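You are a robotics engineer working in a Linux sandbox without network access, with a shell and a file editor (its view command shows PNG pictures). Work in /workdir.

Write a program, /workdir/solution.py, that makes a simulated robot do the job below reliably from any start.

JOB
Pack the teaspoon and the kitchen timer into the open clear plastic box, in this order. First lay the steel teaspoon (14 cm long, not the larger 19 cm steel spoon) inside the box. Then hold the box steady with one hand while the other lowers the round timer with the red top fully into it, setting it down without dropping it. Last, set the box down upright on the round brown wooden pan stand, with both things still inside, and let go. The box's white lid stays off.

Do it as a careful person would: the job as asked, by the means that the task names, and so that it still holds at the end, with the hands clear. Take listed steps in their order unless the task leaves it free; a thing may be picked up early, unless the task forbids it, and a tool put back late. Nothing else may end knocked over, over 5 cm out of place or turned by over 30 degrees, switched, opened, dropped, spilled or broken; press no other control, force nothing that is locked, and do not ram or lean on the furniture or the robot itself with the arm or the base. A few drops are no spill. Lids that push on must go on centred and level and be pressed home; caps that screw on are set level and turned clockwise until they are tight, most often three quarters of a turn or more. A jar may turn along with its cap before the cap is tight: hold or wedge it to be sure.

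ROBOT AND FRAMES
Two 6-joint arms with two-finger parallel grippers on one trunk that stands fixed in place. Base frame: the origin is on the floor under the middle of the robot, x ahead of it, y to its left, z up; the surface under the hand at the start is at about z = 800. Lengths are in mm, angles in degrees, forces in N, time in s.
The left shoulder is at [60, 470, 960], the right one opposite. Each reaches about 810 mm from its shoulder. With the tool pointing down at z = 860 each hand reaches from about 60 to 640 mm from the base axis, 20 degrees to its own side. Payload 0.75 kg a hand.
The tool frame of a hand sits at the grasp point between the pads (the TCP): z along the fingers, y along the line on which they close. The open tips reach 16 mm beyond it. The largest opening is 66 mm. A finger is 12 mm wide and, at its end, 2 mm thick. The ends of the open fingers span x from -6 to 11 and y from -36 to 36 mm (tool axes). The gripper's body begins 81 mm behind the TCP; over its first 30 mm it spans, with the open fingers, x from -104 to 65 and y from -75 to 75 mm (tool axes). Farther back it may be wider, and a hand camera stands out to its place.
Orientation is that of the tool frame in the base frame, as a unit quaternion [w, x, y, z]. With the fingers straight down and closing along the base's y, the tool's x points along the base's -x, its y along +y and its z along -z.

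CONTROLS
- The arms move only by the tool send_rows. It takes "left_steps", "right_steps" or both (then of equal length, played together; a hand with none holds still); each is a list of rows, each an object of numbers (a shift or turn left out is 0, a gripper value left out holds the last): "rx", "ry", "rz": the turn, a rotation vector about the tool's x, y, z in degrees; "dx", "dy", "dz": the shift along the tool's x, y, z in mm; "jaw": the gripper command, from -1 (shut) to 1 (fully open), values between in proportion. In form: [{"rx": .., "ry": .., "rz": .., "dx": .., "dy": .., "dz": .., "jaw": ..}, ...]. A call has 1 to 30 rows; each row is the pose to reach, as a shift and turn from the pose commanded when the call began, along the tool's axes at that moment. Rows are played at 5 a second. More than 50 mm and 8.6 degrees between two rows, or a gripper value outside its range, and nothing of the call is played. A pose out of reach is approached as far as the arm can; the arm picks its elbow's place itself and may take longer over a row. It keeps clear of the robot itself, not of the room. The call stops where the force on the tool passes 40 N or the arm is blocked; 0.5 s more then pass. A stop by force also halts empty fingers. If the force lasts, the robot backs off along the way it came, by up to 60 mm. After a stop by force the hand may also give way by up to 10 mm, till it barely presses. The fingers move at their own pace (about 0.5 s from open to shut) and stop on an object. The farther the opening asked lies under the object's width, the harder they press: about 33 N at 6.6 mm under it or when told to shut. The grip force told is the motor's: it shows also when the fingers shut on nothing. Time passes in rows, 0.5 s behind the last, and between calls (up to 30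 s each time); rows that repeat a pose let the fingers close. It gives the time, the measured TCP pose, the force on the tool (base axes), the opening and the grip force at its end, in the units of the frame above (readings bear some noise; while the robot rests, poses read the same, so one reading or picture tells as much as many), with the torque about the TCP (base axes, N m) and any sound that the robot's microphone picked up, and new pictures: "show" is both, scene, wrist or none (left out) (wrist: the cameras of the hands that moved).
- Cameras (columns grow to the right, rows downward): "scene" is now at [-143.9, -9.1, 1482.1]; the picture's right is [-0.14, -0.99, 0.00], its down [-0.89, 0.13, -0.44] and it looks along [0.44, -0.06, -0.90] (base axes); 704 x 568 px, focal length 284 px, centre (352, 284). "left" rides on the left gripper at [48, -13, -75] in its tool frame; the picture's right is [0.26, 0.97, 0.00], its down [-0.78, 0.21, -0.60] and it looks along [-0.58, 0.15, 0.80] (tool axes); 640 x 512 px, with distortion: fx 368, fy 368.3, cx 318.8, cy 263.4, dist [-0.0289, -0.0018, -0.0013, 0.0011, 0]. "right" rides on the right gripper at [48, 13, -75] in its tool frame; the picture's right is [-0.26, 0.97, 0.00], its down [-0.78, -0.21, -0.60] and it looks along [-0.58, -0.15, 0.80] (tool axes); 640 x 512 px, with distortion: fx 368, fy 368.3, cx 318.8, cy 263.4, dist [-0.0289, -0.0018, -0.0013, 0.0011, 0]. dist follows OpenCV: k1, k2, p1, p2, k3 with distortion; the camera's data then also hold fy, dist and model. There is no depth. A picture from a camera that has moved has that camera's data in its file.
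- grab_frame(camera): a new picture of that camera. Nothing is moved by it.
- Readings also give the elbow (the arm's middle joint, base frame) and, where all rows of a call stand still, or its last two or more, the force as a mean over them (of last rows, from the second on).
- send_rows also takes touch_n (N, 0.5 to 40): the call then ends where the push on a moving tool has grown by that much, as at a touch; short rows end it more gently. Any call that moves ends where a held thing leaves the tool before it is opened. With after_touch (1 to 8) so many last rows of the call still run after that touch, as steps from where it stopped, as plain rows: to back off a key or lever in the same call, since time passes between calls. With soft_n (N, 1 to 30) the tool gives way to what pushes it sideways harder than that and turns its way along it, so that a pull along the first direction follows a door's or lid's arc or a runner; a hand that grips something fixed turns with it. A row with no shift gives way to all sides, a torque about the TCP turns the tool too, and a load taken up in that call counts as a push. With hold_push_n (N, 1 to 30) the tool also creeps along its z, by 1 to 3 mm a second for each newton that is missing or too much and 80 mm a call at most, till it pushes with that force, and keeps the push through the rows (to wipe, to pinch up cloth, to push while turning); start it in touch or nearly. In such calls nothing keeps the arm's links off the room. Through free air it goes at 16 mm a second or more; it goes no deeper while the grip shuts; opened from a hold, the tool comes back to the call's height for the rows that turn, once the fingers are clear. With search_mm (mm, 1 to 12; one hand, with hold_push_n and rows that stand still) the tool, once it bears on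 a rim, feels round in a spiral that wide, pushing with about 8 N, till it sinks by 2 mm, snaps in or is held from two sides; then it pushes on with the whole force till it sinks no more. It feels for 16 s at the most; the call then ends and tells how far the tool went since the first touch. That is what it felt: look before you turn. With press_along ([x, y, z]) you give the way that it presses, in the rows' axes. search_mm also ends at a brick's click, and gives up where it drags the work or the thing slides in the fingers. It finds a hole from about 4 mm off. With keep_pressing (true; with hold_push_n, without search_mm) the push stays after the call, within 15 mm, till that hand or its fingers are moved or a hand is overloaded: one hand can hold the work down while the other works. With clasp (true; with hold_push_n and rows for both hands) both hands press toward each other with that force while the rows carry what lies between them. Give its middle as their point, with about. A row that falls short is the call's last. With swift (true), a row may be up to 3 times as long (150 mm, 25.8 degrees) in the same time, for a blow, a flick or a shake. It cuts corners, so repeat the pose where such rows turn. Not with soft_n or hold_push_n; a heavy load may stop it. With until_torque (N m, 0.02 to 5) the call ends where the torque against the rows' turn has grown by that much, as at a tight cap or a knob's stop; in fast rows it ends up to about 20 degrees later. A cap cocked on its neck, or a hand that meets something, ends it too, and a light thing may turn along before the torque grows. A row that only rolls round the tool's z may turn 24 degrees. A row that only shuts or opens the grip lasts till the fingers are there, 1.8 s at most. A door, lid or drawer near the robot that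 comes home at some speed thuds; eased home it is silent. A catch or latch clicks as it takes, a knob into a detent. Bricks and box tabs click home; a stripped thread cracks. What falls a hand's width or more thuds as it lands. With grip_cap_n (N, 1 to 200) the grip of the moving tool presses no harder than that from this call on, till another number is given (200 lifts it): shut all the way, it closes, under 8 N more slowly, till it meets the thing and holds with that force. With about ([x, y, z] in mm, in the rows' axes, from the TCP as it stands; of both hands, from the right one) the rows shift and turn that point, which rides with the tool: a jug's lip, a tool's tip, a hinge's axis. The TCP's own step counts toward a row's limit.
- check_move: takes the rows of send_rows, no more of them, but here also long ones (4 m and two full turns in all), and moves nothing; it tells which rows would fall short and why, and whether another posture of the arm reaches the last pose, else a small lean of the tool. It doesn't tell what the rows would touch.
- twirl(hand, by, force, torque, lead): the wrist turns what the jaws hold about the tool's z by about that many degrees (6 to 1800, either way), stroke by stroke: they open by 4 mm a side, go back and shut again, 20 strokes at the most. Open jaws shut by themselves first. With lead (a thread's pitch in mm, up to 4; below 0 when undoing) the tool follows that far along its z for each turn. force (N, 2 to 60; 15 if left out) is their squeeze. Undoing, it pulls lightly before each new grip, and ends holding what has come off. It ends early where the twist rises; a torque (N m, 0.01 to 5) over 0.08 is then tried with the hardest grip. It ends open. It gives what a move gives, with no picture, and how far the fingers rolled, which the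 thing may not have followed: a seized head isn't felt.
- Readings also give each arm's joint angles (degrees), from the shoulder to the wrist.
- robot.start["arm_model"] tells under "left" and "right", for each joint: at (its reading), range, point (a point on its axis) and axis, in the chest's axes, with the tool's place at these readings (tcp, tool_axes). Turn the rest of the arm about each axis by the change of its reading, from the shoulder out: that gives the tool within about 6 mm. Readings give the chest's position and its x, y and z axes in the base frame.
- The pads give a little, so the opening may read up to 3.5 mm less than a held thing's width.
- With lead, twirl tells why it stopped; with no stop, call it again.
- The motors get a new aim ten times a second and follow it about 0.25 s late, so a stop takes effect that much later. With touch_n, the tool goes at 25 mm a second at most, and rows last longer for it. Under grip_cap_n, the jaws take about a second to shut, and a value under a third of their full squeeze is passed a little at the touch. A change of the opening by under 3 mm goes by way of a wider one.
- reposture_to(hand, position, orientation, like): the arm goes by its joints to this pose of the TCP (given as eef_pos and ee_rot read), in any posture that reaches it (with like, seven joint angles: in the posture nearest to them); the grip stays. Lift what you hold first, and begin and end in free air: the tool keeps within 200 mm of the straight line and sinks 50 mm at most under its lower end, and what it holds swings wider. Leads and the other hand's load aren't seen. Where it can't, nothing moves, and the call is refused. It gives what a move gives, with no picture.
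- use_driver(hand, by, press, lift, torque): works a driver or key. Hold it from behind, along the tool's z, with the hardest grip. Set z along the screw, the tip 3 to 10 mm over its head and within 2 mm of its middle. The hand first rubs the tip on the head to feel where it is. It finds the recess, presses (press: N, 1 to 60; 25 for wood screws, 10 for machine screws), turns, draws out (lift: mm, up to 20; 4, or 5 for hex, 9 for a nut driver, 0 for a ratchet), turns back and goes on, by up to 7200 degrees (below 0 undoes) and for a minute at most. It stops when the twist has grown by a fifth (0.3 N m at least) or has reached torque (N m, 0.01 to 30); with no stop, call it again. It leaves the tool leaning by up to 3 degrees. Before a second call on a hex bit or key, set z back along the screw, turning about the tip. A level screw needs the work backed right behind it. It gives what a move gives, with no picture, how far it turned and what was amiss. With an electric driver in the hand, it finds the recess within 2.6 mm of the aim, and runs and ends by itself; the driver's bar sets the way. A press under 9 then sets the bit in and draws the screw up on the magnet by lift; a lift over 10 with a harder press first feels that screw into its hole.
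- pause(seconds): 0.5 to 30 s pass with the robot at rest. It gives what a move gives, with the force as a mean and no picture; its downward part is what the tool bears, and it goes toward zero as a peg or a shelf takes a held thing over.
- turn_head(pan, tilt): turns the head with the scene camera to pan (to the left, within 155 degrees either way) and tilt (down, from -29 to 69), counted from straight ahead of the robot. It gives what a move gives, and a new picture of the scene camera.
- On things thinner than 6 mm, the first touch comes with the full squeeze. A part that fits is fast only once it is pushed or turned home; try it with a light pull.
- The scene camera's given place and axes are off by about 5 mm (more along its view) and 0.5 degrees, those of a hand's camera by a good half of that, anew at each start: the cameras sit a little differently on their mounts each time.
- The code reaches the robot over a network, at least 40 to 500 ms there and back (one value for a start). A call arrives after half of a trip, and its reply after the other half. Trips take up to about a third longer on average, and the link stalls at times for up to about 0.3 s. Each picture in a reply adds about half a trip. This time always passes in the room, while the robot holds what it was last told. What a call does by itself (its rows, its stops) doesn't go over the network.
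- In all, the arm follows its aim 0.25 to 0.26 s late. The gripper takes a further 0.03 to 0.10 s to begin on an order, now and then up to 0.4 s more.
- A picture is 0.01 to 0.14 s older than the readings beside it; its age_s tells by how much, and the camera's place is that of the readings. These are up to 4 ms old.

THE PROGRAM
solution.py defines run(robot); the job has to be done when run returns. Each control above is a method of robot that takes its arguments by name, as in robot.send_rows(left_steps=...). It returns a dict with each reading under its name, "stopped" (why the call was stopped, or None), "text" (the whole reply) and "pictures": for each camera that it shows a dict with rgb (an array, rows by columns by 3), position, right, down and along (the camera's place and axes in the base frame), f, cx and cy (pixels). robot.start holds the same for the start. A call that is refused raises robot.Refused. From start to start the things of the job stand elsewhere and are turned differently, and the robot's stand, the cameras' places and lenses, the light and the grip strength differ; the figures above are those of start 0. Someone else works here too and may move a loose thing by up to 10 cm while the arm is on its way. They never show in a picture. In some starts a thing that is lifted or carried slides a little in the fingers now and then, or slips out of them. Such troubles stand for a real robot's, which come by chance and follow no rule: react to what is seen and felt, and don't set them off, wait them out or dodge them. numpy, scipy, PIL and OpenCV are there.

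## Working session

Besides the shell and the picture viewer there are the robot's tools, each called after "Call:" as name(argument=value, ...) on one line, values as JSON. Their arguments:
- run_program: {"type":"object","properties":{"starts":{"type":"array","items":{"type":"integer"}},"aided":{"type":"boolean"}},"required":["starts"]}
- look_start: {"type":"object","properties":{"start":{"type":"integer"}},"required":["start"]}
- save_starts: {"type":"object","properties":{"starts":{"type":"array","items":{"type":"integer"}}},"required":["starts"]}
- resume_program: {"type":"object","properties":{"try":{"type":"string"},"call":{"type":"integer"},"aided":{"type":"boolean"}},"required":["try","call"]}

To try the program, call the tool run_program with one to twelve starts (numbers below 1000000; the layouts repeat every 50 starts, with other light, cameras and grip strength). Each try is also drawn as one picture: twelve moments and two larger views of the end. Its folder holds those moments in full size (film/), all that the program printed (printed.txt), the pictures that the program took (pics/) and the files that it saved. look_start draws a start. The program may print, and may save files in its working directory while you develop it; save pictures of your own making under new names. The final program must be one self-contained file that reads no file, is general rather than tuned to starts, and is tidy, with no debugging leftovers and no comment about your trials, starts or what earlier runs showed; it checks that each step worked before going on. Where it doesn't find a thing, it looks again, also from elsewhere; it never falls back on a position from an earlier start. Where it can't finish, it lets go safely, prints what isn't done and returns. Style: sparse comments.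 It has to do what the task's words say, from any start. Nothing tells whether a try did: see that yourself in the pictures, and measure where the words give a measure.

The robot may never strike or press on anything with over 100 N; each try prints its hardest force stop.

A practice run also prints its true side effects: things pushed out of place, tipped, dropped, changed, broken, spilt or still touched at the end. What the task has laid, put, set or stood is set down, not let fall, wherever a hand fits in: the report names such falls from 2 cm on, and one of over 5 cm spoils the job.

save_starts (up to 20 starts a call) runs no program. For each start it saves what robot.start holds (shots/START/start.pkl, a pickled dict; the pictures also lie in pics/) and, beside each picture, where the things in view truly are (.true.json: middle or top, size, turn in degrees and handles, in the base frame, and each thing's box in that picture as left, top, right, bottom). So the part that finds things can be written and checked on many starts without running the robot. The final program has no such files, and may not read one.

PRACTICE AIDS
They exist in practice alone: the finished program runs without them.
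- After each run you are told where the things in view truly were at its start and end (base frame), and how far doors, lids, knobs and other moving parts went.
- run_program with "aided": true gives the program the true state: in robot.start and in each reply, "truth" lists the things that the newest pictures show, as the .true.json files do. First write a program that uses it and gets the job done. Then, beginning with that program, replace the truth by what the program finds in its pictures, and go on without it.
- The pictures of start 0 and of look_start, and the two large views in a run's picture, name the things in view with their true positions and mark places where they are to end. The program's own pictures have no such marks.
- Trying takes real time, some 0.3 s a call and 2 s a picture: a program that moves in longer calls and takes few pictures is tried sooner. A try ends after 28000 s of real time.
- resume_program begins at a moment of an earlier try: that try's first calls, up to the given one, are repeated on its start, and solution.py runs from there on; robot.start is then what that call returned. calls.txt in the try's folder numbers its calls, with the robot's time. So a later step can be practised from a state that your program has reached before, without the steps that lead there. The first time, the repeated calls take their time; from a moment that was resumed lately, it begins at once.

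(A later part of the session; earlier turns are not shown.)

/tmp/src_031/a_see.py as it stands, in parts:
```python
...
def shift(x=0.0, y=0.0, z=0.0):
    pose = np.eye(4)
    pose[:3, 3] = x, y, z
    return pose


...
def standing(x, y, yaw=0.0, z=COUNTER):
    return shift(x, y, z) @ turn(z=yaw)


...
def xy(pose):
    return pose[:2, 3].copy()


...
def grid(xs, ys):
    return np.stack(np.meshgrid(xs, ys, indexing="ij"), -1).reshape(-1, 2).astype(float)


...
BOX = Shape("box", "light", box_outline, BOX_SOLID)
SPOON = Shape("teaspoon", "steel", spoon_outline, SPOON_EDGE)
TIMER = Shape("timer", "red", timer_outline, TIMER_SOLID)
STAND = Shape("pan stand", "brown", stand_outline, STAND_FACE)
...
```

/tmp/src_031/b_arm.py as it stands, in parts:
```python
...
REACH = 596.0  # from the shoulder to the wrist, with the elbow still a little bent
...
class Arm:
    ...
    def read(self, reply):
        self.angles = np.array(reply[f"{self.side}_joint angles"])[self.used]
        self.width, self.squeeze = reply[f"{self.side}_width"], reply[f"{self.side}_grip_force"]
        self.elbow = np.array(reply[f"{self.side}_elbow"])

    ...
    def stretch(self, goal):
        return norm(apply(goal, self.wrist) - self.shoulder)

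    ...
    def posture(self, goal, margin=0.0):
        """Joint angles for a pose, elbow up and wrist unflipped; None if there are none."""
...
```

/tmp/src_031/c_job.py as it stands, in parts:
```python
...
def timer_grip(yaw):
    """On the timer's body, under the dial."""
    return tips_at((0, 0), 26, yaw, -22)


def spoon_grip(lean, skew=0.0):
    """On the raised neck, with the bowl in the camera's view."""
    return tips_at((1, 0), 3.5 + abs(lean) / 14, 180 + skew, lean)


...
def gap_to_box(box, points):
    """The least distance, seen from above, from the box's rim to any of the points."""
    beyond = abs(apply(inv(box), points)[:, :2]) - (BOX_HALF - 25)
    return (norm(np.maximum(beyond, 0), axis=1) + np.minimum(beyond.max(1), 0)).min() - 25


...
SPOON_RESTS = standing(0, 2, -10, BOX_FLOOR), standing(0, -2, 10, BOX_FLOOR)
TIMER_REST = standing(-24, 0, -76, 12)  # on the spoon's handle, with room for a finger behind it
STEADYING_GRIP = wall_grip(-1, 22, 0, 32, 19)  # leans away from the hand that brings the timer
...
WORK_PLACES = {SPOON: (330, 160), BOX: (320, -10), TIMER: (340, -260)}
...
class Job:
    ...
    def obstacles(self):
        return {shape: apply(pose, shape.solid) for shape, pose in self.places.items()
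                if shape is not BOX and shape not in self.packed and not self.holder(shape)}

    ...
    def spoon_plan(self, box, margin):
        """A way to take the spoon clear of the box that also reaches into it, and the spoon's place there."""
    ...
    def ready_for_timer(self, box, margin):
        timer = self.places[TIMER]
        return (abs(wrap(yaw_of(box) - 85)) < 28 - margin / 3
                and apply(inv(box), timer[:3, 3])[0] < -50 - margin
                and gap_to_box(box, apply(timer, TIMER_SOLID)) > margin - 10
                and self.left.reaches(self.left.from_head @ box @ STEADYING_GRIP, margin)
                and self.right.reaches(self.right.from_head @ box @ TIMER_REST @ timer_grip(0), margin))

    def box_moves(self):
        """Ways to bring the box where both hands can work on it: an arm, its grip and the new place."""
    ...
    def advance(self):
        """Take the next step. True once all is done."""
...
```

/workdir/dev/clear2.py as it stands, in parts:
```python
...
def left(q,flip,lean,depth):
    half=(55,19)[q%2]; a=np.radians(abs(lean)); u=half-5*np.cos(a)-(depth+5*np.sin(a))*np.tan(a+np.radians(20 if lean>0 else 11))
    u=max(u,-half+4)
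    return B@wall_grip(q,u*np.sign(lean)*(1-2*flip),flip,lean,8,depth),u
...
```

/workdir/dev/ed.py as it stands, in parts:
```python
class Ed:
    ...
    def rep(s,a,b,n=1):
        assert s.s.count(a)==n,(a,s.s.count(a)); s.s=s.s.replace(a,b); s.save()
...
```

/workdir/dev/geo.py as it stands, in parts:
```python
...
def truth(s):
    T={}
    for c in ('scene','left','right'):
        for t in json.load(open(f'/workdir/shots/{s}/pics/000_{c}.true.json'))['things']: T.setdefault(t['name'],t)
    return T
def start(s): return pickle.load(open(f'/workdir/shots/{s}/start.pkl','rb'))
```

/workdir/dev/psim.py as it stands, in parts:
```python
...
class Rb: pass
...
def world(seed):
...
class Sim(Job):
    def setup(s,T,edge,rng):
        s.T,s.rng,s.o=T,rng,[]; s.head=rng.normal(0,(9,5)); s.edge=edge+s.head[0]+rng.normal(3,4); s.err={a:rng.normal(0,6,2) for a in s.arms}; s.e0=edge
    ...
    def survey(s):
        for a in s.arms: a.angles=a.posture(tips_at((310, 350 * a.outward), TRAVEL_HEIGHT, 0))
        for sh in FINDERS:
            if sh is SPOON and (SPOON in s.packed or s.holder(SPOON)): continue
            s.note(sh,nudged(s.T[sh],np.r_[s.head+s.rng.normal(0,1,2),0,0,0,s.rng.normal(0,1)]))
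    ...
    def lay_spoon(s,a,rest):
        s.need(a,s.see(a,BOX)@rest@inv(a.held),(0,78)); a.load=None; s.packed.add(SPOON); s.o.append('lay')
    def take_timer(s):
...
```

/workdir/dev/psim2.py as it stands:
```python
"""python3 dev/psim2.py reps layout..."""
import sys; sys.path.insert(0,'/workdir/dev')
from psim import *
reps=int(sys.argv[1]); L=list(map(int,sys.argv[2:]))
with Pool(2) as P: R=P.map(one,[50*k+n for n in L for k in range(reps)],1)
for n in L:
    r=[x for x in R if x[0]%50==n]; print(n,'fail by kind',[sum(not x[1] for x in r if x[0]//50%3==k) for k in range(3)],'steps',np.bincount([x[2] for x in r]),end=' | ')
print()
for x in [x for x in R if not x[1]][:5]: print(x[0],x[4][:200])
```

```bash
cd /workdir; cat src/a_see.py
```

```text
"""Pack the teaspoon and the kitchen timer into the clear box and set the box on the pan stand.

Lengths are in mm, angles in degrees; poses are 4 x 4 matrices in the base frame.
"""
from collections import Counter, namedtuple
from contextlib import suppress
from itertools import product

import cv2
import numpy as np
from numpy.linalg import inv, norm
from scipy.linalg import block_diag
from scipy.ndimage import map_coordinates
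from scipy.spatial.distance import cdist
from scipy.spatial.transform import Rotation

COUNTER = 800.0
BOX_HALF = np.array([81.0, 45.0])
BOX_HEIGHT = 61.0
BOX_FLOOR = 4.0
TIMER_RADIUS = 31.0
TIMER_HEIGHT = 61.0
STAND_RADIUS = 72.0
STAND_HEIGHT = 13.0
TIPS = np.array([4.0, 0.0, 15.7])


# ---------------------------------------------------------------- geometry

def shift(x=0.0, y=0.0, z=0.0):
    pose = np.eye(4)
    pose[:3, 3] = x, y, z
    return pose


def turn(x=0.0, y=0.0, z=0.0):
    pose = np.eye(4)
    pose[:3, :3] = Rotation.from_rotvec([x, y, z], degrees=True).as_matrix()
    return pose


def standing(x, y, yaw=0.0, z=COUNTER):
    return shift(x, y, z) @ turn(z=yaw)


def apply(pose, points):
    return np.asarray(points, float) @ pose[:3, :3].T + pose[:3, 3]


def rotvec(pose):
    return Rotation.from_matrix(pose[:3, :3]).as_rotvec(degrees=True)


def nudged(pose, twist):
    """The pose shifted by twist[:3] and turned about its own origin by twist[3:], in base axes."""
    place = pose[:3, 3]
    return shift(*(place + twist[:3])) @ turn(*twist[3:]) @ shift(*-place) @ pose


def twist_to(start, goal):
    return np.r_[goal[:3, 3] - start[:3, 3], rotvec(goal @ inv(start))]


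def xy(pose):
    return pose[:2, 3].copy()


def yaw_of(pose):
    return np.degrees(np.arctan2(pose[1, 0], pose[0, 0]))


def tilt_of(pose):
    return np.degrees(np.arccos(np.clip(pose[2, 2], -1, 1)))


def wrap(angle, period=360.0):
    return (angle + period / 2) % period - period / 2


def unit(vectors):
    return vectors / np.maximum(norm(vectors, axis=-1, keepdims=True), 1e-9)


def grid(xs, ys):
    return np.stack(np.meshgrid(xs, ys, indexing="ij"), -1).reshape(-1, 2).astype(float)


def at_height(places, z):
    return np.concatenate([places, np.full(places.shape[:-1] + (1,), float(z))], -1)


def ring(half_x, half_y, radius, z):
    """A rounded rectangle, anticlockwise from above."""
    arcs = []
    for quarter, signs in enumerate(((1, 1), (-1, 1), (-1, -1), (1, -1))):
        angles = np.radians(90 * quarter + np.linspace(0, 90, 16))
        corner = np.multiply(signs, (half_x - radius, half_y - radius))
        arcs.append(corner + radius * np.c_[np.cos(angles), np.sin(angles)])
    return at_height(np.vstack(arcs), z)


def circle(radius, z):
    return ring(radius, radius, radius, z)


def block(xs, ys, zs):
    return np.array([(x, y, z) for x in xs for y in ys for z in zs], float)


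def resample(loop, count):
    """Evenly spaced points on a closed polyline, and the tangents there."""
    steps = np.roll(loop, -1, 0) - loop
    lengths = norm(steps, axis=1)
    ends = np.cumsum(lengths)
    along = (np.arange(count) + 0.5) * ends[-1] / count
    k = np.searchsorted(ends, along)
    return loop[k] + steps[k] * (1 - (ends[k] - along) / lengths[k])[:, None], unit(steps[k])


def silhouette(points, eye):
    """The points that bound a convex solid as seen from eye, anticlockwise."""
    back = unit(eye - points.mean(0))
    across = unit(np.cross(back, np.eye(3)[np.argmin(abs(back))]))
    rays = (points - eye) @ np.c_[across, np.cross(back, across), -back]
    flat = (1000 * rays[:, :2] / rays[:, 2:]).astype(np.float32)
    return points[cv2.convexHull(flat, returnPoints=False)[:, 0]]


# ---------------------------------------------------------------- the things' shapes
# An outline runs with the side that is stronger in the shape's picture layer on its left.

class Shape:
    def __init__(self, name, layer, outline, solid):
        self.name, self.layer, self.outline, self.solid = name, layer, outline, solid


LAYERS = {"light": (0.3, 0.4, 0.3), "steel": (-0.3, 1.3, 0), "red": (1, -0.5, -0.5), "brown": (2.5, 0.5, -2.2)}

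BOX_SOLID = np.vstack([ring(*BOX_HALF, 25.5, BOX_HEIGHT), ring(*BOX_HALF, 25.5, BOX_HEIGHT - 1), ring(71, 35, 20, 0)])
BOX_MOUTH = ring(76, 40, 20.5, BOX_HEIGHT)
TIMER_TOP = np.vstack([circle(r, z) for r, z in ((31, 49.7), (31, 51), (28, 57.3), (20, TIMER_HEIGHT))])
TIMER_SOLID = np.vstack([TIMER_TOP, circle(TIMER_RADIUS, 0)])
STAND_FACE = circle(STAND_RADIUS - 1, STAND_HEIGHT)
SPOON_SIDE = np.array([
    (-70, 2, 3.5), (-68, 4.2, 2.5), (-65, 4.6, 1.5), (-50, 4.3, 1.5), (-35, 3.8, 3.9), (-20, 3.1, 7.1),
    (-5, 2.5, 10.1), (10, 1.8, 13), (20, 2.1, 13.8), (25, 3.3, 13.2), (28.4, 8.2, 12.5), (34.5, 12.1, 11.3),
    (42, 14.4, 10.8), (50, 14.3, 10.8), (58, 12.2, 10.8), (64, 9.4, 11.4), (68.5, 5.8, 11.9), (69.7, 2.3, 11.5)])
SPOON_EDGE = np.vstack([SPOON_SIDE * (1, -1, 1), SPOON_SIDE[::-1]])
SPOON_POINTS, SPOON_TANGENTS = resample(SPOON_EDGE, 80)
SPOON_SPINE = SPOON_POINTS * (0.97, 0.4, 1)
SPOON_SURROUND = SPOON_POINTS + 11 * np.cross(SPOON_TANGENTS, (0, 0, 1))
FINGER_EDGES = np.array([
    [(14.9, 14.8, -14), (9, 1.8, 15.7)], [(8, 0, 15.7), (0, 0, 15.7)], [(-1, 0, 15.7), (-18.7, 4.8, -34)]])
FINGER_PARTS = (
    np.array([(9, 0, 16), (9, 2, 16), (-1, 0, 16), (-24, 6, -48), (-24, 26, -48), (20, 26, -40), (18, 5, -30)]),
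    np.array([(x, y, z) for y in (4, 28) for x, z in ((24, -42), (29, -52), (10, -35), (0, -60))]))
HAND_PARTS = (block((-19, 19), (-75, 75), (-105, -81)), block((-20, 65), (-30, 30), (-96, -65)),
              block((-104, 32), (-30, 30), (-140, -98)), block((-32, 32), (-32, 32), (-240, -140)))


def box_outline(eye, count):
    outer = resample(silhouette(BOX_SOLID, eye), count)
    points, tangents = resample(BOX_MOUTH[::-1], count // 2)
    facing = np.einsum("ij,ij->i", np.cross(tangents, (0, 0, 1)), eye - points) > -15
    return np.vstack([outer[0], points[facing]]), np.vstack([outer[1], tangents[facing]])


def spoon_outline(eye, count):
    return resample(SPOON_EDGE if eye[2] > 0 else SPOON_EDGE[::-1], count)


def timer_outline(eye, count):
    return resample(silhouette(TIMER_TOP, eye), count)


def stand_outline(eye, count):
    return resample(STAND_FACE, count)


BOX = Shape("box", "light", box_outline, BOX_SOLID)
SPOON = Shape("teaspoon", "steel", spoon_outline, SPOON_EDGE)
TIMER = Shape("timer", "red", timer_outline, TIMER_SOLID)
STAND = Shape("pan stand", "brown", stand_outline, STAND_FACE)


# ---------------------------------------------------------------- seeing

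class View:
    """A picture with its camera's model."""

    def __init__(self, picture, zoom=1.0):
        self.rgb = cv2.resize(np.float32(picture["rgb"]), None, fx=zoom, fy=zoom, interpolation=cv2.INTER_AREA)
        self.focal = zoom * np.array([picture["f"], picture.get("fy", picture["f"])])
        self.centre = zoom * (np.array([picture["cx"], picture["cy"]]) + 0.5) - 0.5
        self.dist = np.asarray(picture.get("dist", np.zeros(5)), float)
        self.pose = shift(*picture["position"])
        axes = np.c_[picture["right"], picture["down"], picture["along"]]
        self.pose[:3, :3] = Rotation.from_matrix(axes).as_matrix()
        self.clear = np.zeros(self.rgb.shape[:2], np.uint8)
        self.clear[4:-4, 4:-4] = 1
        self.layers = {}

    def project(self, points, pose=None):
        local = apply(inv(self.pose if pose is None else pose), points)
        x, y = np.moveaxis(local[..., :2] / np.maximum(local[..., 2:], 1.0), -1, 0)
        k1, k2, p1, p2, k3 = self.dist
        r2 = np.minimum(x * x + y * y, 2.0)
        gain = 1 + r2 * (k1 + r2 * (k2 + r2 * k3)) + 2 * (p1 * y + p2 * x).clip(-0.05, 0.05)
        return np.stack([x * gain + p2 * r2, y * gain + p1 * r2], -1) * self.focal + self.centre

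    def ground(self, pixel, z):
        ray = self.pose[:3, :3] @ np.r_[(pixel - self.centre) / self.focal, 1]
        return (self.pose[:3, 3] + ray * (z - self.pose[2, 3]) / ray[2])[:2]

    def scale(self, pose):
        """Pixels to the millimetre at a thing."""
        return self.focal[0] / max(apply(inv(self.pose) @ pose, (0, 0, 25))[2], 60.0)

    def hide(self, solid, margin=7):
        hull = cv2.convexHull(self.project(solid).clip(-2e4, 2e4).round().astype(np.int32))
        cv2.fillConvexPoly(self.clear, hull, 0)
        cv2.polylines(self.clear, [hull], True, 0, 2 * margin)

    def layer(self, kind, blur):
        key = kind, round(blur, 1)
        if key not in self.layers:
            self.layers[key] = np.maximum(cv2.GaussianBlur(self.rgb @ np.float32(LAYERS[kind]), (0, 0), key[1]), 0)
        return self.layers[key]

    def trace(self, points, tangents, pose=None):
        """Pixels of outline points, and the normals there toward the weaker side."""
        pixels = self.project(points, pose)
        along = unit(self.project(points + 0.05 * tangents, pose) - pixels)
        return pixels, np.stack([-along[..., 1], along[..., 0]], -1)


def nearest(image, pixels):
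    index = (pixels + 0.5).astype(np.int32)
    return image[index[..., 1].clip(0, image.shape[0] - 1), index[..., 0].clip(0, image.shape[1] - 1)]


def sample(image, pixels):
    return map_coordinates(image, [pixels[..., 1], pixels[..., 0]], order=1, mode="nearest")


def contrast(inside, outside):
    return (inside - outside) / ((inside + outside) / 2 + 20)


def outline_at(shape, pose, camera, count):
    points, tangents = shape.outline(apply(inv(pose), camera[:3, 3]), count)
    return apply(pose, points), tangents @ pose[:3, :3].T


def find_edges(image, pixels, normals, reach, least=0.05):
    """For each pixel, how far along its normal the image steps down, and whether it does at all."""
    offsets = np.arange(-reach - 0.25, reach + 0.3, 0.25)
    line = pixels[:, None] + normals[:, None] * offsets[:, None]
    inside, outside = sample(image, line - normals[:, None]), sample(image, line + normals[:, None])
    step, strength = inside - outside, contrast(inside, outside)[:, 1:-1]
    peak = (step[:, 1:-1] >= step[:, :-2]) & (step[:, 1:-1] >= step[:, 2:]) & (strength > least)
    merit = peak * np.sqrt(abs(strength)) * np.exp(-0.5 * (offsets[1:-1] / reach) ** 2)
    return offsets[1:-1][merit.argmax(1)], peak.any(1)


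def search(view, shape, poses, shifts, step, sway=np.zeros(6)):
    """For each pose, its best shift by how well the outline then lies on the picture's edges; best first."""
    camera, ranked = nudged(view.pose, sway), []
    gap = max(1.2, round(0.7 * step * view.scale(poses[0])))
    image = view.layer(shape.layer, max(0.7, gap / 2.5))
    for pose in poses:
        points, tangents = outline_at(shape, pose, camera, 72)
        normals = view.trace(points, tangents, camera)[1] * gap
        pixels = view.project(points + shifts[:, None], camera)
        inward = 0.2 if shape is SPOON else 1.0
        merit = contrast(nearest(image, pixels - inward * normals), nearest(image, pixels + (2 - inward) * normals))
        seen = nearest(view.clear, pixels + normals) & nearest(view.clear, pixels - normals)
        scores = (np.tanh(merit / 0.25) * seen).sum(1) / (seen.sum(1) + 0.2 * len(points))
        ranked.append((scores.max(), shift(*shifts[scores.argmax()]) @ pose))
    return sorted(ranked, key=lambda entry: -entry[0])


def firmness(tangents, weights):
    """How well a part of an outline fixes the thing's place in the weakest direction; 1 for all of it."""
    level = tangents[:, :2]
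    return np.linalg.eigvalsh(level.T @ (level * weights[:, None]))[0] / np.linalg.eigvalsh(level.T @ level)[0]


Fit = namedtuple("Fit", "pose match seen firm strain twists cov")
LEVEL = (30, 30, 0.3, 0.1, 0.1, 20)  # spreads along and about a thing's own axes
ANY_HEIGHT = (30, 30, 20, 0.1, 0.1, 20)
ROLLED = (30, 30, 0.3, 6, 0.1, 20)
PROPPED = (30, 30, 8, 8, 6, 20)
LIES = {  # the ways a thing may lie: pose, spread and how much better it has to fit than the usual way
    BOX: [(shift(), LEVEL, 0),
          *((shift(z=8) @ turn(*tilt), PROPPED, 0.3) for tilt in ((0, 6), (0, -6), (10, 0), (-10, 0)))],
    TIMER: [(shift(), LEVEL, 0), (shift(z=12), PROPPED, 0.15)],
    SPOON: [(shift(), ROLLED, 0), (turn(x=18), ROLLED, 0.08), (turn(x=-18), ROLLED, 0.08),
            (shift(z=11.5) @ turn(y=-5.5) @ turn(x=180), PROPPED, 0.2), (shift(z=8), PROPPED, 0.2)]}


def doubt(pose, spread, frame=None):
    """The covariance of the twists of a thing and of a sure camera. The spread is in the axes of frame."""
    frame = pose if frame is None else frame
    axes, lever = frame[:3, :3].T, pose[:3, 3] - frame[:3, 3]
    twists = np.block([[axes, np.zeros((3, 9))], [np.radians(np.cross(axes, lever)), axes, np.zeros((3, 6))]])
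    return twists.T @ np.diag(np.square(spread)) @ twists + 1e-6 * np.eye(12)


def fit(view, shape, guess, cov, reach, sway=np.zeros(6), count=220):
    """Lay a shape's outline on the picture's edges. The thing and the camera give way as far as cov lets them."""
    prior, state = inv(cov), np.r_[np.zeros(6), sway]
    scale = view.scale(guess)
    tolerance = max(1.0, 0.7 * scale)
    image = view.layer(shape.layer, np.clip(0.6 * scale, 0.6, 1.4) + 0.6 * (shape is STAND))
    for share in (1, 1, 0.7, 0.7, 0.5, 0.5, 0.3, 0.3, 0, 0, 0):
        window = max(share * reach * scale, 1.8 * tolerance)
        pose, camera = nudged(guess, state[:6]), nudged(view.pose, state[6:])
        points, tangents = outline_at(shape, pose, camera, count)
        pixels, normals = view.trace(points, tangents, camera)
        error, found = find_edges(image, pixels, normals, window)
        seen = (nearest(view.clear, pixels) & nearest(view.clear, pixels + normals * (error * found)[:, None])) > 0
        slope = np.stack([((view.project(points + 0.1 * axis, camera) - pixels) * normals).sum(1) * 10
                          for axis in np.eye(3)], 1)
        jacobian = np.c_[slope, np.radians(np.cross(points - pose[:3, 3], slope)),
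                         -slope, -np.radians(np.cross(points - camera[:3, 3], slope))]
        weight = (seen & found) / (1 + (2.5 * error / window) ** 2) / (0.5 * window) ** 2
        information = jacobian.T @ (jacobian * weight[:, None]) + prior
        state += np.linalg.solve(information, jacobian.T @ (weight * error) - prior @ state)
    matched = (seen & found & (abs(error) <= tolerance))[:count]
    seen, tangents = seen[:count], tangents[:count]
    return Fit(nudged(guess, state[:6]), matched.sum() / max(seen.sum(), 20), firmness(tangents, seen),
               firmness(tangents, matched), 0.006 * state[6:] @ inv(cov[6:, 6:]) @ state[6:], state, inv(information))


def best_of(fits):
    return max(fits, key=lambda result: result.match + 0.5 * result.firm - result.strain)


def sways(cov):
    """Twists of the camera to start from, where it may be farther off than a fit can bridge."""
    weights = np.array([0, 0, 1, 3, 3, 0])  # only height and tilt change how a thing looks
    variances, directions = np.linalg.eigh(cov[6:, 6:] * np.outer(weights, weights))
    wide = variances > 50
    steps = 1.5 * (directions[:, wide] / np.sqrt(variances[wide])).T * weights @ cov[6:, 6:]
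    return [signs @ steps for signs in product((0, 1, -1), repeat=len(steps))]


def locate(view, shape, guess, within, turn_within=0.0, cov=None):
    """The best fit of a shape near a guessed pose."""
    cov = doubt(guess, LEVEL) if cov is None else cov
    step = 3.0 if shape is SPOON else 4.0
    span = step * np.arange(-(within // step), within // step + 1)
    turns = 4.0 * np.arange(-(turn_within // 4), turn_within // 4 + 1)
    poses = [nudged(guess, np.r_[0, 0, 0, 0, 0, angle]) for angle in turns]
    return best_of(fit(view, shape, pose, cov, 1.5 * step, sway) for sway in sways(cov)
                   for _, pose in search(view, shape, poses, at_height(grid(span, span), 0), step, sway)[:3])


# ---------------------------------------------------------------- finding things in the head camera's picture

WORK_AREA = (170, 660), (-520, 520)


def scan(view, shape, likely, yaws, step, bonus=lambda pose: 0.0):
    """Fits of a shape at the most promising of the places that likely() admits, best first."""
    places = grid(*(np.arange(low, high, step) for low, high in WORK_AREA))
    places = places[likely(places) & (nearest(view.clear, view.project(at_height(places, COUNTER))) > 0)]
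    tiles = (places / 100).round() * 100
    ranked = []
    for tile in np.unique(tiles, axis=0):
        shifts = at_height(places[(tiles == tile).all(1)] - tile, 0)
        ranked += search(view, shape, [standing(*tile, yaw) for yaw in yaws], shifts, step)[:4]
    ranked.sort(key=lambda entry: -entry[0] - bonus(entry[1]))
    fits = [(score, fit(view, shape, pose, doubt(pose, LEVEL), 1.5 * step)) for score, pose in ranked[:10]]
    fits.sort(key=lambda entry: -entry[0] - entry[1].match - bonus(entry[1].pose))
    return [result for _, result in fits if result.seen > 0.6]


def likeness(view, shape, pose):
    """The match at a pose, allowing for a camera that is nearer or farther than it is said to be."""
    return fit(view, shape, pose, doubt(pose, ANY_HEIGHT), 5).match


def level_at(view, kind, points, blur=1.0):
    return sample(view.layer(kind, blur), view.project(points))


def counter_level(view, kind="light"):
    points = at_height(grid(range(280, 480, 10), range(-400, 400, 10)), COUNTER)
    return np.median(level_at(view, kind, points[nearest(view.clear, view.project(points)) > 0]))


def disc(radius):
    return cv2.getStructuringElement(cv2.MORPH_ELLIPSE, (2 * radius + 1, 2 * radius + 1))


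def find_box(view):
    dark = counter_level(view)
    body = cv2.erode(view.layer("light", 1.0), disc(2))

    def likely(places):
        return nearest(body, view.project(at_height(places, COUNTER + 35))) > 1.2 * dark + 5

    def merit(pose):
        white_as_lid = np.median(level_at(view, "light", apply(pose, ring(62, 27, 15, 45)))) > 3.2 * dark + 45
        return likeness(view, BOX, pose) - 0.08 * white_as_lid

    poses = [result.pose for result in scan(view, BOX, likely, range(0, 180, 10), 6.0)]
    return (pose for pose in sorted(poses, key=merit, reverse=True) if merit(pose) > 0.68)


def find_spoon(view):
    steel = view.layer("steel", 0.8)
    ground = cv2.medianBlur(steel.clip(0, 255).astype(np.uint8), 21).astype(np.float32)
    glint = np.tanh(contrast(steel, ground) / 0.35)
    ridge = cv2.dilate(glint, disc(1))
    busy = np.maximum(abs(glint), (2 * contrast(steel, counter_level(view)) - 0.7).clip(0, 1))

    def likely(places):
        return nearest(ridge, view.project(at_height(places, COUNTER + 8))) > 0.35

    def stands_out(pose):
        """High where steel fills the outline and the counter round it, also past its ends, is bare."""
        inside = sample(glint, view.project(apply(pose, SPOON_SPINE))).mean()
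        return 2 * (inside - 2 * sample(busy, view.project(apply(pose, SPOON_SURROUND))).mean())

    for result in scan(view, SPOON, likely, range(0, 360, 6), 3.5, stands_out):
        if result.match > 0.55 and stands_out(result.pose) > 0.2:
            yield result.pose


def red_patches(view, purity):
    """Middle pixel and area of each bright red patch, largest first."""
    red = view.layer("red", 0.8)
    mask = ((red > 53 * purity) & (red > purity * view.layer("light", 0.8))).astype(np.uint8)
    _, _, stats, middles = cv2.connectedComponentsWithStats(mask)
    return sorted(zip(middles[1:], stats[1:, cv2.CC_STAT_AREA]), key=lambda patch: -patch[1])


def in_work_area(place):
    return all(low < value < high for value, (low, high) in zip(place, WORK_AREA))


def find_timer(view):
    for purity, least_match in ((0.85, 0.6), (0.5, 0.8)):  # sheen pales the red
        for middle, area in red_patches(view, purity)[:12]:
            guess = standing(*view.ground(middle, COUNTER + 55))
            if in_work_area(xy(guess)) and 900 < area / view.scale(guess) ** 2 < 5000:
                result = locate(view, TIMER, guess, 12)
                if result.match > least_match:
                    yield result.pose


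def find_stand(view):
    brown = view.layer("brown", 4.0)
    dark, typical = counter_level(view), counter_level(view, "brown")

    def likely(places):
        return nearest(brown, view.project(at_height(places, COUNTER + STAND_HEIGHT))) > typical + 6

    for result in scan(view, STAND, likely, [0], 6.0):
        face = level_at(view, "light", apply(result.pose, np.vstack([circle(r, STAND_HEIGHT) for r in (20, 40, 58)])))
        low, middle, high = np.percentile(face, (25, 50, 75))
        wooden = middle < 2.2 * dark + 15 and high - low < 0.35 * middle
        if result.match > (0.55 if wooden else 0.85):
            yield result.pose


def stand_is_at(view, pose):
    result = locate(view, STAND, pose, 8)
    return result.match > 0.65 and norm(xy(result.pose) - xy(pose)) < 8


def find_counter_edge(view):
    """The x at which the dark counter begins, behind the reddish floor and cupboard fronts."""
    xs = np.arange(170, 340, 2.0)
    points = at_height(grid(xs, np.arange(-250, 250, 5)), COUNTER)
    warmth = level_at(view, "red", points) / (level_at(view, "light", points) + 20)
    warmth = np.median(warmth.reshape(len(xs), -1), axis=1)
    return xs[np.flatnonzero(warmth >= (warmth.max() + warmth[-15:].mean()) / 2)[-1]] + 15


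def spoon_in(view, box):
    """The spoon's pose in the box's frame, from its reflections against the even plastic; None if it is not there."""
    light, blur = view.layer("light", 0.8), max(1.2 * view.scale(box), 0.8)
    mean = cv2.GaussianBlur(light, (0, 0), blur)
    rough = np.tanh(np.sqrt(abs(cv2.GaussianBlur(light * light, (0, 0), blur) - mean * mean)) / (mean + 20) / 0.12)

    def roughness(points):
        pixels = view.project(points)
        clear = nearest(view.clear, pixels)
        return (nearest(rough, pixels) * clear).sum() / max(clear.sum(), 20)

    def merit(rest):
        spoon = box @ rest
        return roughness(apply(spoon, SPOON_POINTS * (0.98, 0.8, 1))) - roughness(apply(spoon, SPOON_SURROUND))

    best = max((standing(0, aside, end + askew, BOX_FLOOR) for aside in range(-18, 19, 3)
                for end in (0, 180) for askew in range(-18, 19, 3)), key=merit)
    return best if merit(best) > 0.25 else None
```

```bash
cd /workdir; head -c 5000 runs/031_start42/calls.txt; echo; wc -l runs/031_start42/calls.txt; ls runs/031_start42/pics | head -80; cat dev/geo.py | head -40
```

```text
1 3.2 s send_rows
2 3.3 s grab_frame
3 6.2 s send_rows
4 9.0 s send_rows
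5 9.1 s grab_frame
6 12.0 s send_rows
7 13.2 s turn_head
8 14.4 s pause
9 15.4 s pause
10 15.5 s grab_frame
11 24.9 s send_rows
12 26.1 s send_rows
13 26.2 s grab_frame
14 28.4 s send_rows
15 28.4 s grab_frame
16 29.9 s send_rows
17 31.8 s send_rows
18 32.8 s send_rows
19 33.7 s send_rows
20 35.0 s send_rows
21 36.3 s send_rows
22 37.7 s send_rows
23 39.3 s send_rows
24 42.9 s send_rows
25 44.7 s send_rows
26 45.9 s send_rows
27 47.8 s send_rows
28 49.0 s send_rows
29 50.8 s send_rows
30 52.8 s send_rows
31 53.9 s pause
32 55.0 s pause
33 59.0 s send_rows
34 59.1 s grab_frame
35 68.6 s send_rows
36 69.4 s send_rows
37 69.5 s grab_frame
38 71.8 s send_rows
39 73.5 s send_rows
40 73.5 s grab_frame
41 75.0 s send_rows
42 76.0 s send_rows
43 77.0 s send_rows
44 78.6 s send_rows
45 79.6 s send_rows
46 80.9 s send_rows
47 82.3 s send_rows
48 83.7 s send_rows
49 83.8 s grab_frame
50 85.7 s send_rows
51 90.5 s send_rows
52 93.5 s send_rows
53 93.6 s grab_frame
54 94.9 s pause
55 95.9 s pause
56 100.6 s send_rows
57 100.6 s grab_frame
58 104.6 s send_rows
59 108.2 s send_rows
60 110.2 s send_rows
61 112.8 s send_rows
62 113.9 s pause
63 115.0 s pause
64 117.0 s send_rows
65 117.1 s grab_frame
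66 123.6 s send_rows
67 123.7 s grab_frame
68 125.2 s send_rows
69 126.8 s send_rows
70 126.8 s grab_frame
71 128.3 s send_rows
72 129.3 s send_rows
73 130.9 s send_rows
74 131.9 s send_rows
75 133.2 s send_rows
76 134.6 s send_rows
77 136.0 s send_rows
78 136.1 s grab_frame
79 138.0 s send_rows
80 142.8 s send_rows
81 142.9 s grab_frame
82 145.3 s send_rows
83 145.4 s grab_frame
84 146.9 s send_rows
85 148.7 s send_rows
86 150.3 s send_rows
87 151.7 s send_rows
88 154.1 s send_rows
89 155.5 s send_rows
90 157.3 s send_rows
91 157.4 s grab_frame
92 158.6 s pause
93 159.7 s pause
94 164.5 s send_rows
95 164.6 s grab_frame
96 170.6 s send_rows
97 170.7 s grab_frame
98 172.4 s send_rows
99 172.5 s grab_frame
100 174.0 s send_rows
101 175.6 s send_rows
102 176.6 s send_rows
103 177.4 s send_rows
104 178.2 s send_rows
105 179.5 s send_rows
106 180.5 s send_rows
107 181.9 s send_rows
108 184.5 s send_rows
109 184.6 s grab_frame
110 186.7 s send_rows
111 186.8 s grab_frame
112 188.1 s send_rows
113 188.2 s grab_frame
114 189.2 s send_rows
115 190.2 s send_rows
116 191.2 s send_rows
117 192.8 s send_rows
118 192.9 s grab_frame
119 194.0 s send_rows
120 195.0 s send_rows
121 196.8 s send_rows
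122 198.2 s send_rows
123 199.6 s send_rows
124 201.3 s send_rows
125 203.1 s send_rows
126 205.5 s send_rows
127 205.6 s grab_frame
128 207.1 s send_rows
129 208.9 s send_rows
130 210.7 s send_rows
131 212.9 s send_rows
132 214.2 s send_rows
133 216.0 s send_rows
134 217.4 s send_rows
135 219.7 s send_rows
136 219.7 s grab_frame
137 222.2 s send_rows
138 225.2 s send_rows
139 225.3 s grab_frame
140 227.6 s send_rows
141 229.2 s send_rows
142 230.5 s send_rows
143 232.2 s send_rows
144 233.6 s send_rows
145 235.2 s send_rows
146 239.6 s send_rows
147 239.7 s grab_frame

147 runs/031_start42/calls.txt
000_left.json
000_left.png
000_right.json
000_right.png
000_scene.json
000_scene.png
002_left.json
002_left.png
006_right.json
006_right.png
009_scene.json
009_scene.png
012_scene.json
012_scene.png
016_right.json
016_right.png
018_right.json
018_right.png
042_scene.json
042_scene.png
046_left.json
046_left.png
049_left.json
049_left.png
060_left.json
060_left.png
065_left.json
065_left.png
070_scene.json
070_scene.png
080_scene.json
080_scene.png
083_left.json
083_left.png
086_left.json
086_left.png
095_left.json
095_left.png
099_left.json
099_left.png
101_left.json
101_left.png
111_left.json
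111_left.png
116_scene.json
116_scene.png
118_left.json
118_left.png
120_left.json
120_left.png
132_right.json
132_right.png
134_right.json
134_right.png
136_right.json
136_right.png
141_right.json
141_right.png
152_right.json
152_right.png
162_scene.json
162_scene.png
165_scene.json
165_scene.png
174_scene.json
174_scene.png
import numpy as np, cv2, pickle, json
from scipy.spatial.transform import Rotation as Rot
from scipy.optimize import least_squares
from scipy.ndimage import map_coordinates
def rz(a): return Rot.from_euler('z',a,degrees=True).as_matrix()
class Cam:
    def __init__(s,p):
        s.rgb=p['rgb']; s.p=np.array(p['position'],float)
        R=np.array([p['right'],p['down'],p['along']]).T; u,_,v=np.linalg.svd(R); s.R=u@v
        s.K=np.array([[p['f'],0,p['cx']],[0,p.get('fy',p['f']),p['cy']],[0,0,1]]); s.d=np.array(p.get('dist',np.zeros(5)),float)
    def pc(s,Q):
        x=Q[...,0]/Q[...,2];y=Q[...,1]/Q[...,2];r=x*x+y*y;k1,k2,p1,p2,k3=s.d
        g=1+r*(k1+r*(k2+r*k3))
        return np.stack([(x*g+2*p1*x*y+p2*(r+2*x*x))*s.K[0,0]+s.K[0,2],(y*g+p1*(r+2*y*y)+2*p2*x*y)*s.K[1,1]+s.K[1,2]],-1)
    def proj(s,P): return s.pc((np.asarray(P,float)-s.p)@s.R)
def ring(a,b,r,z,n=8,m=10):
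    P=[]
    for k,(sx,sy) in enumerate(((1,1),(-1,1),(-1,-1),(1,-1))):
        t=np.radians(90*k+np.linspace(0,90,n))
        P.append(np.c_[sx*(a-r)+r*np.cos(t),sy*(b-r)+r*np.sin(t),np.full(n,z)])
    O=[]
    for k in range(4):
        O.append(P[k]); O.append(np.linspace(P[k][-1],P[(k+1)%4][0],m+2)[1:-1])
    return np.vstack(O)
def truth(s):
    T={}
    for c in ('scene','left','right'):
        for t in json.load(open(f'/workdir/shots/{s}/pics/000_{c}.true.json'))['things']: T.setdefault(t['name'],t)
    return T
def start(s): return pickle.load(open(f'/workdir/shots/{s}/start.pkl','rb'))
```

View /workdir/runs/031_start42/film.png

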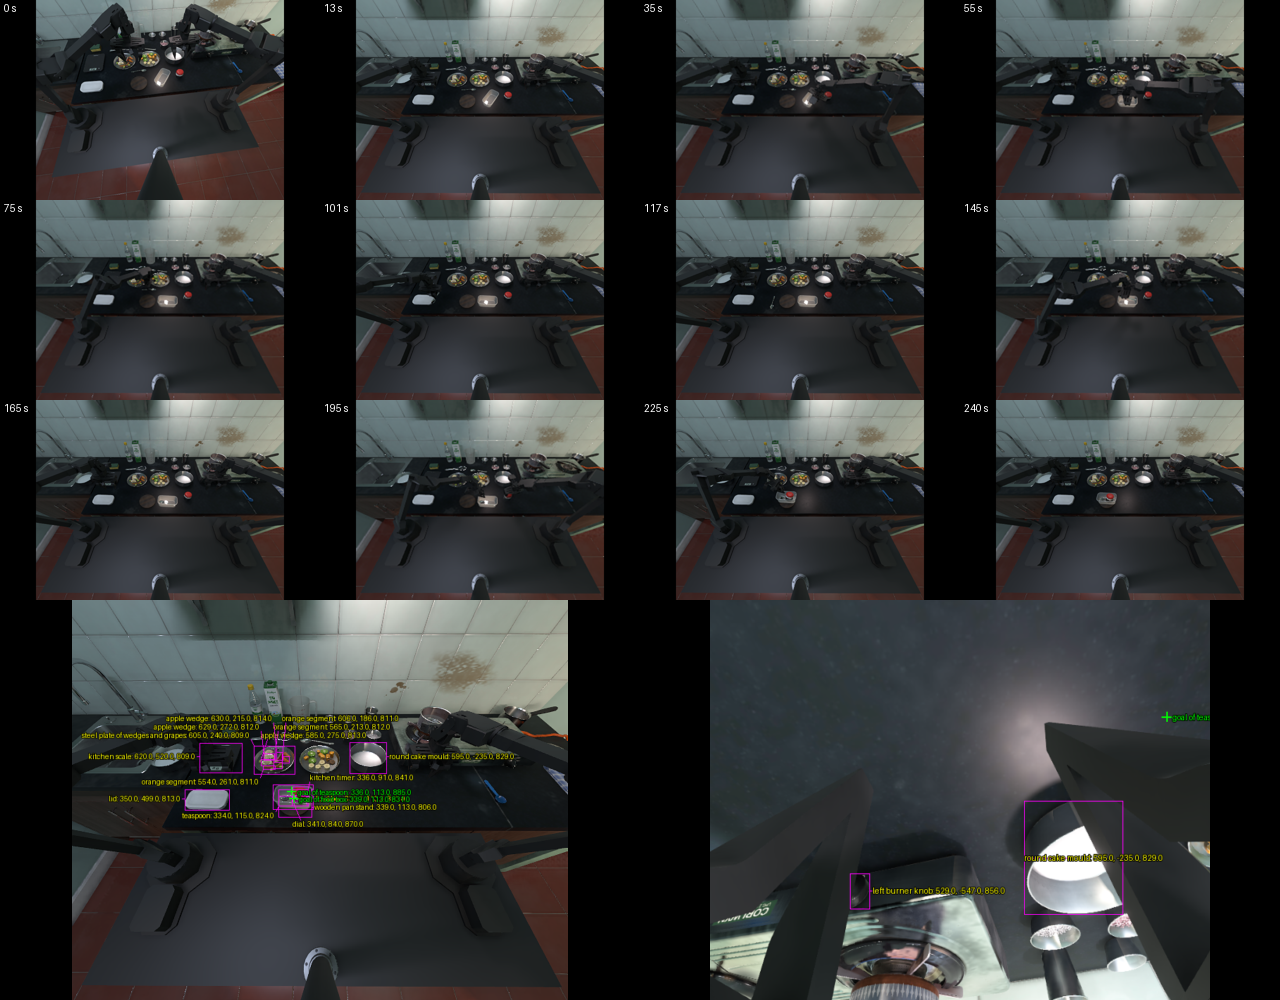

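```bash
cd /workdir; export OMP_NUM_THREADS=1; cat > dev/p42.py <<'EOF'
import sys; sys.path.insert(0,'/workdir/dev')
from psim import *
import psim
def mk(seed):
    n,T,edge,rng=world(seed); r=Rb(); r.start=geo.start(n); j=Sim(r); j.setup(T,edge,rng); return j
j=mk(1392)
for k in range(3):
    try: j.advance()
    except Setback as e: print(e)
a=j.left; box=a.from_head@j.places[BOX]
for rest in SPOON_RESTS:
  for rise in (0,70,78):
    g=shift(z=rise)@box@rest@inv(a.held); q=a.posture(g); print(rise,round(a.stretch(g)),None if q is None else q.round(1))
print(a.limits)
for seed in (442,2392,2992,3142):
    j=mk(seed); j.survey(); ob=j.obstacles(); print(seed,{k.name:xy(p).round() for k,p in j.places.items()},round(j.edge))
    best=[]
    for place in grid(j.edge+np.arange(70,220,5),range(-125,106,5)):
        for yaw in (85,72,98):
            g=standing(*place,yaw); gap=gap_to_box(g,ob[STAND])
            if gap<0: continue
            ml=min(REACH-j.left.stretch(shift(z=r)@g@STEADYING_GRIP) for r in (0,70)); mr=min(REACH-j.right.stretch(shift(z=r)@g@TIMER_REST@timer_grip(0)) for r in (0,70))
            ms=max(min(REACH-j.left.stretch(shift(z=r)@g@rest@spoon_grip(l)) for r in (0,70)) for l in (0,14,-14) for rest in SPOON_RESTS)
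            best.append((gap,ml,mr,ms,*place,yaw))
    B=np.array(best)
    for gmin in (15,8,3):
        b=B[B[:,0]>=gmin]; print('  ',gmin,b[np.argmax(b[:,1:4].min(1))].round())
EOF
python3 dev/p42.py; python3 - <<'EOF'
import sys; sys.path.insert(0,'/workdir/dev')
import geo,os
L=[]
for n in range(50):
    try: t=geo.truth(n)
    except Exception as e: print(n,'none'); continue
    L.append((round(t['wooden pan stand']['centre'][1]),round(t['wooden pan stand']['centre'][0]),n))
print(sorted(L)[:10])
EOF
```

```text
reach
reach
0 585 [ 60.9  58.   41.2  11.   79.5 -48.8]
70 597 None
78 598 None
0 575 [ 60.9  54.5  48.1  10.1  72.5 -29.5]
70 586 [ 60.9  51.4  40.4   9.7  83.  -27.7]
78 588 [ 60.9  51.4  39.    9.7  84.5 -27.4]
[[-175.  175.]
 [-104.   70.]
 [   2.  178.]
 [-175.  175.]
 [-105.  126.]
 [-175.  175.]]
442 {'box': array([348., -62.]), 'timer': array([ 418., -205.]), 'teaspoon': array([461., 131.]), 'pan stand': array([314.,  95.])} 231
   15 [ 16.  87. 185.  34. 301. -75.  98.]
   8 [  8.  65. 166.  39. 301. -65.  85.]
   3 [  3.  69. 162.  44. 301. -60.  85.]
2392 {'box': array([343., -72.]), 'timer': array([ 347., -265.]), 'teaspoon': array([438., 133.]), 'pan stand': array([296.,  87.])} 222
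   15 [ 17.  58.  40.  38. 437.  20.  98.]
   8 [ 13.  62.  43.  42. 432.  20.  98.]
   3 [  8.  66.  46.  45. 427.  20.  98.]
2992 {'box': array([377., -89.]), 'timer': array([ 412., -241.]), 'teaspoon': array([491., 123.]), 'pan stand': array([308.,  77.])} 218
   15 [ 16.  53. 192.  23. 288. -90.  85.]
   8 [  8.  32.  37.  39. 428.  20.  85.]
   3 [  3.  36.  40.  42. 423.  20.  85.]
3142 {'box': array([353., -82.]), 'timer': array([ 345., -240.]), 'teaspoon': array([493.,  99.]), 'pan stand': array([328.,  88.])} 223
   15 [ 16.  88. 192.  32. 293. -80.  98.]
   8 [  8.  66. 173.  38. 293. -70.  85.]
   3 [  3.  69. 169.  43. 293. -65.  85.]
[(113, 339, 42), (188, 339, 29), (208, 297, 11), (214, 395, 32), (217, 373, 22), (219, 363, 25), (220, 336, 27), (223, 358, 45), (226, 333, 38), (227, 355, 9)]
```

```bash
cd /workdir/dev; export OMP_NUM_THREADS=1; python3 - <<'EOF'
from ed import Ed
e=Ed('c_job')
e.rep('''        box, obstacles = self.places[BOX], self.obstacles()
        goals = [standing(*place, yaw) for place in grid(self.edge + np.arange(70, 220, 15), range(-105, 106, 15))
                 for yaw in (85, 72, 98)]
''','''        box, obstacles = self.places[BOX], self.obstacles()
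        step, margin, gaps = (8, 28, {STAND: 9}) if tight else (15, 38, {STAND: 15})
        gaps.update({SPOON: 32, TIMER: 15})
        goals = [standing(*place, yaw) for place in grid(self.edge + np.arange(70, 220, step), range(-105, 106, step))
                 for yaw in (85, 72, 98)]
''')
e.rep('def box_moves(self):','def box_moves(self, tight=False):')
e.rep('gap_to_box(goal, points) < (32 if shape is SPOON else 15) for','gap_to_box(goal, points) < gaps[shape] for')
e.rep('self.ready_for_timer(goal, 38)','self.ready_for_timer(goal, margin)')
e.rep('self.spoon_plan(goal, 36)','self.spoon_plan(goal, margin - 2)')
e.rep('''        move = next(self.box_moves(), None)
        distance = {shape: norm(xy(pose) - WORK_PLACES[BOX]) for shape, pose in self.places.items()}
''','''        distance = {shape: norm(xy(pose) - WORK_PLACES[BOX]) for shape, pose in self.places.items()}
        move = next(self.box_moves(), None)
        if not move and distance[STAND] < 170:  # the stand has to stay where it is
            move = next(self.box_moves(tight=True), None)
''')
EOF
cat ed.py; cd ..; diff /tmp/src_031/c_job.py src/c_job.py
sed -i 's/s.need(a,s.see(a,BOX)@rest@inv(a.held),(0,78))/s.need(a,s.see(a,BOX)@rest@hold_on_spoon(a),(0,78))/' dev/psim.py
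time python3 dev/psim2.py 450 42 2>&1 | tail -8
```

```text
class Ed:
    def __init__(s,f): s.f='/workdir/src/'+f+'.py'; s.s=open(s.f).read()
    def rep(s,a,b,n=1):
        assert s.s.count(a)==n,(a,s.s.count(a)); s.s=s.s.replace(a,b); s.save()
    def span(s,name):
        import re
        m=re.search(r'^( *)def %s\('%name,s.s,re.M); ind=m.group(1); i=m.start()
        n=re.search(r'\n\n+(?= {0,%d}\S)'%len(ind),s.s[i:]); return i,(i+n.start() if n else len(s.s.rstrip('\n')))
    def fn(s,name,text):
        i,j=s.span(name); s.s=s.s[:i]+text.strip('\n')+s.s[j:]; s.save()
    def after(s,name,text):
        i,j=s.span(name); t=text.strip('\n'); s.s=s.s[:j]+('\n\n' if t[0]==' ' else '\n\n\n')+t+s.s[j:]; s.save()
    def drop(s,name):
        i,j=s.span(name); s.s=s.s[:i].rstrip('\n')+s.s[j:]; s.save()
    def save(s): open(s.f,'w').write(s.s)
324c324
<     def box_moves(self):
---
>     def box_moves(self, tight=False):
327c327,329
<         goals = [standing(*place, yaw) for place in grid(self.edge + np.arange(70, 220, 15), range(-105, 106, 15))
---
>         step, margin, gaps = (8, 28, {STAND: 9}) if tight else (15, 38, {STAND: 15})
>         gaps.update({SPOON: 32, TIMER: 15})
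>         goals = [standing(*place, yaw) for place in grid(self.edge + np.arange(70, 220, step), range(-105, 106, step))
336c338
<             if any(gap_to_box(goal, points) < (32 if shape is SPOON else 15) for shape, points in obstacles.items()):
---
>             if any(gap_to_box(goal, points) < gaps[shape] for shape, points in obstacles.items()):
339c341
<             if min(way) < min(15, way[0] - 1) or not self.ready_for_timer(goal, 38):
---
>             if min(way) < min(15, way[0] - 1) or not self.ready_for_timer(goal, margin):
341c343
<             if SPOON not in self.packed and not self.spoon_plan(goal, 36):
---
>             if SPOON not in self.packed and not self.spoon_plan(goal, margin - 2):
364d365
<         move = next(self.box_moves(), None)
365a367,369
>         move = next(self.box_moves(), None)
>         if not move and distance[STAND] < 170:  # the stand has to stay where it is
>             move = next(self.box_moves(tight=True), None)
42 fail by kind [0, 0, 2] steps [  0   0   0 238  43 166   1   0   0   2] | 
2992 e220 box(382,-81,-29) tea(496,130,-85) tim(414,-232,-108) pan(311,82,-63) | Sl >(317,240,-130) T >(337,-260,0) Sl >(317,200,-174) Sl >(357,180,142) Sl >(337,200,144)
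7792 e220 box(331,-77,-85) tea(433,119,-35) tim(336,-234,-158) pan(320,90,-129) | Br >(294,-81,85) Sl !reach >(324,200,10) Sl >(324,220,11) Sl >(324,200,9) Sl >(324,200,10)
real	3m35.035s
user	7m3.814s
sys	0m1.528s
```

```bash
cd /workdir/dev; export OMP_NUM_THREADS=1; python3 - <<'EOF'
from ed import Ed
e=Ed('c_job')
e.rep('''        step, margin, gaps = (8, 28, {STAND: 9}) if tight else (15, 38, {STAND: 15})
        gaps.update({SPOON: 32, TIMER: 15})
''','''        step, margin = (8, 28) if tight else (15, 38)
        gaps = {SPOON: 32, TIMER: 15, STAND: 9 if tight else 15}
''')
e.rep("# the stand has to stay where it is","# it crowds the middle and has to stay there")
EOF
cd ..; cat src/a_see.py src/b_arm.py src/c_job.py > solution.py; python3 -m pyflakes solution.py 2>&1 | head; python3 -c "import ast;ast.parse(open('solution.py').read())"; md5sum solution.py; awk 'length>120' solution.py | wc -l
time python3 dev/psim.py 0 600 2>&1 | tail -8
```

```text
python3.13: No module named pyflakes
7cd8840fc92b7c8198398b00db53b0c6  solution.py
0
ok 600 of 600 by kind [0, 0, 0] steps [  0   0  67 469  55   9] time max 4
real	0m40.391s
user	1m16.857s
sys	0m2.048s
```

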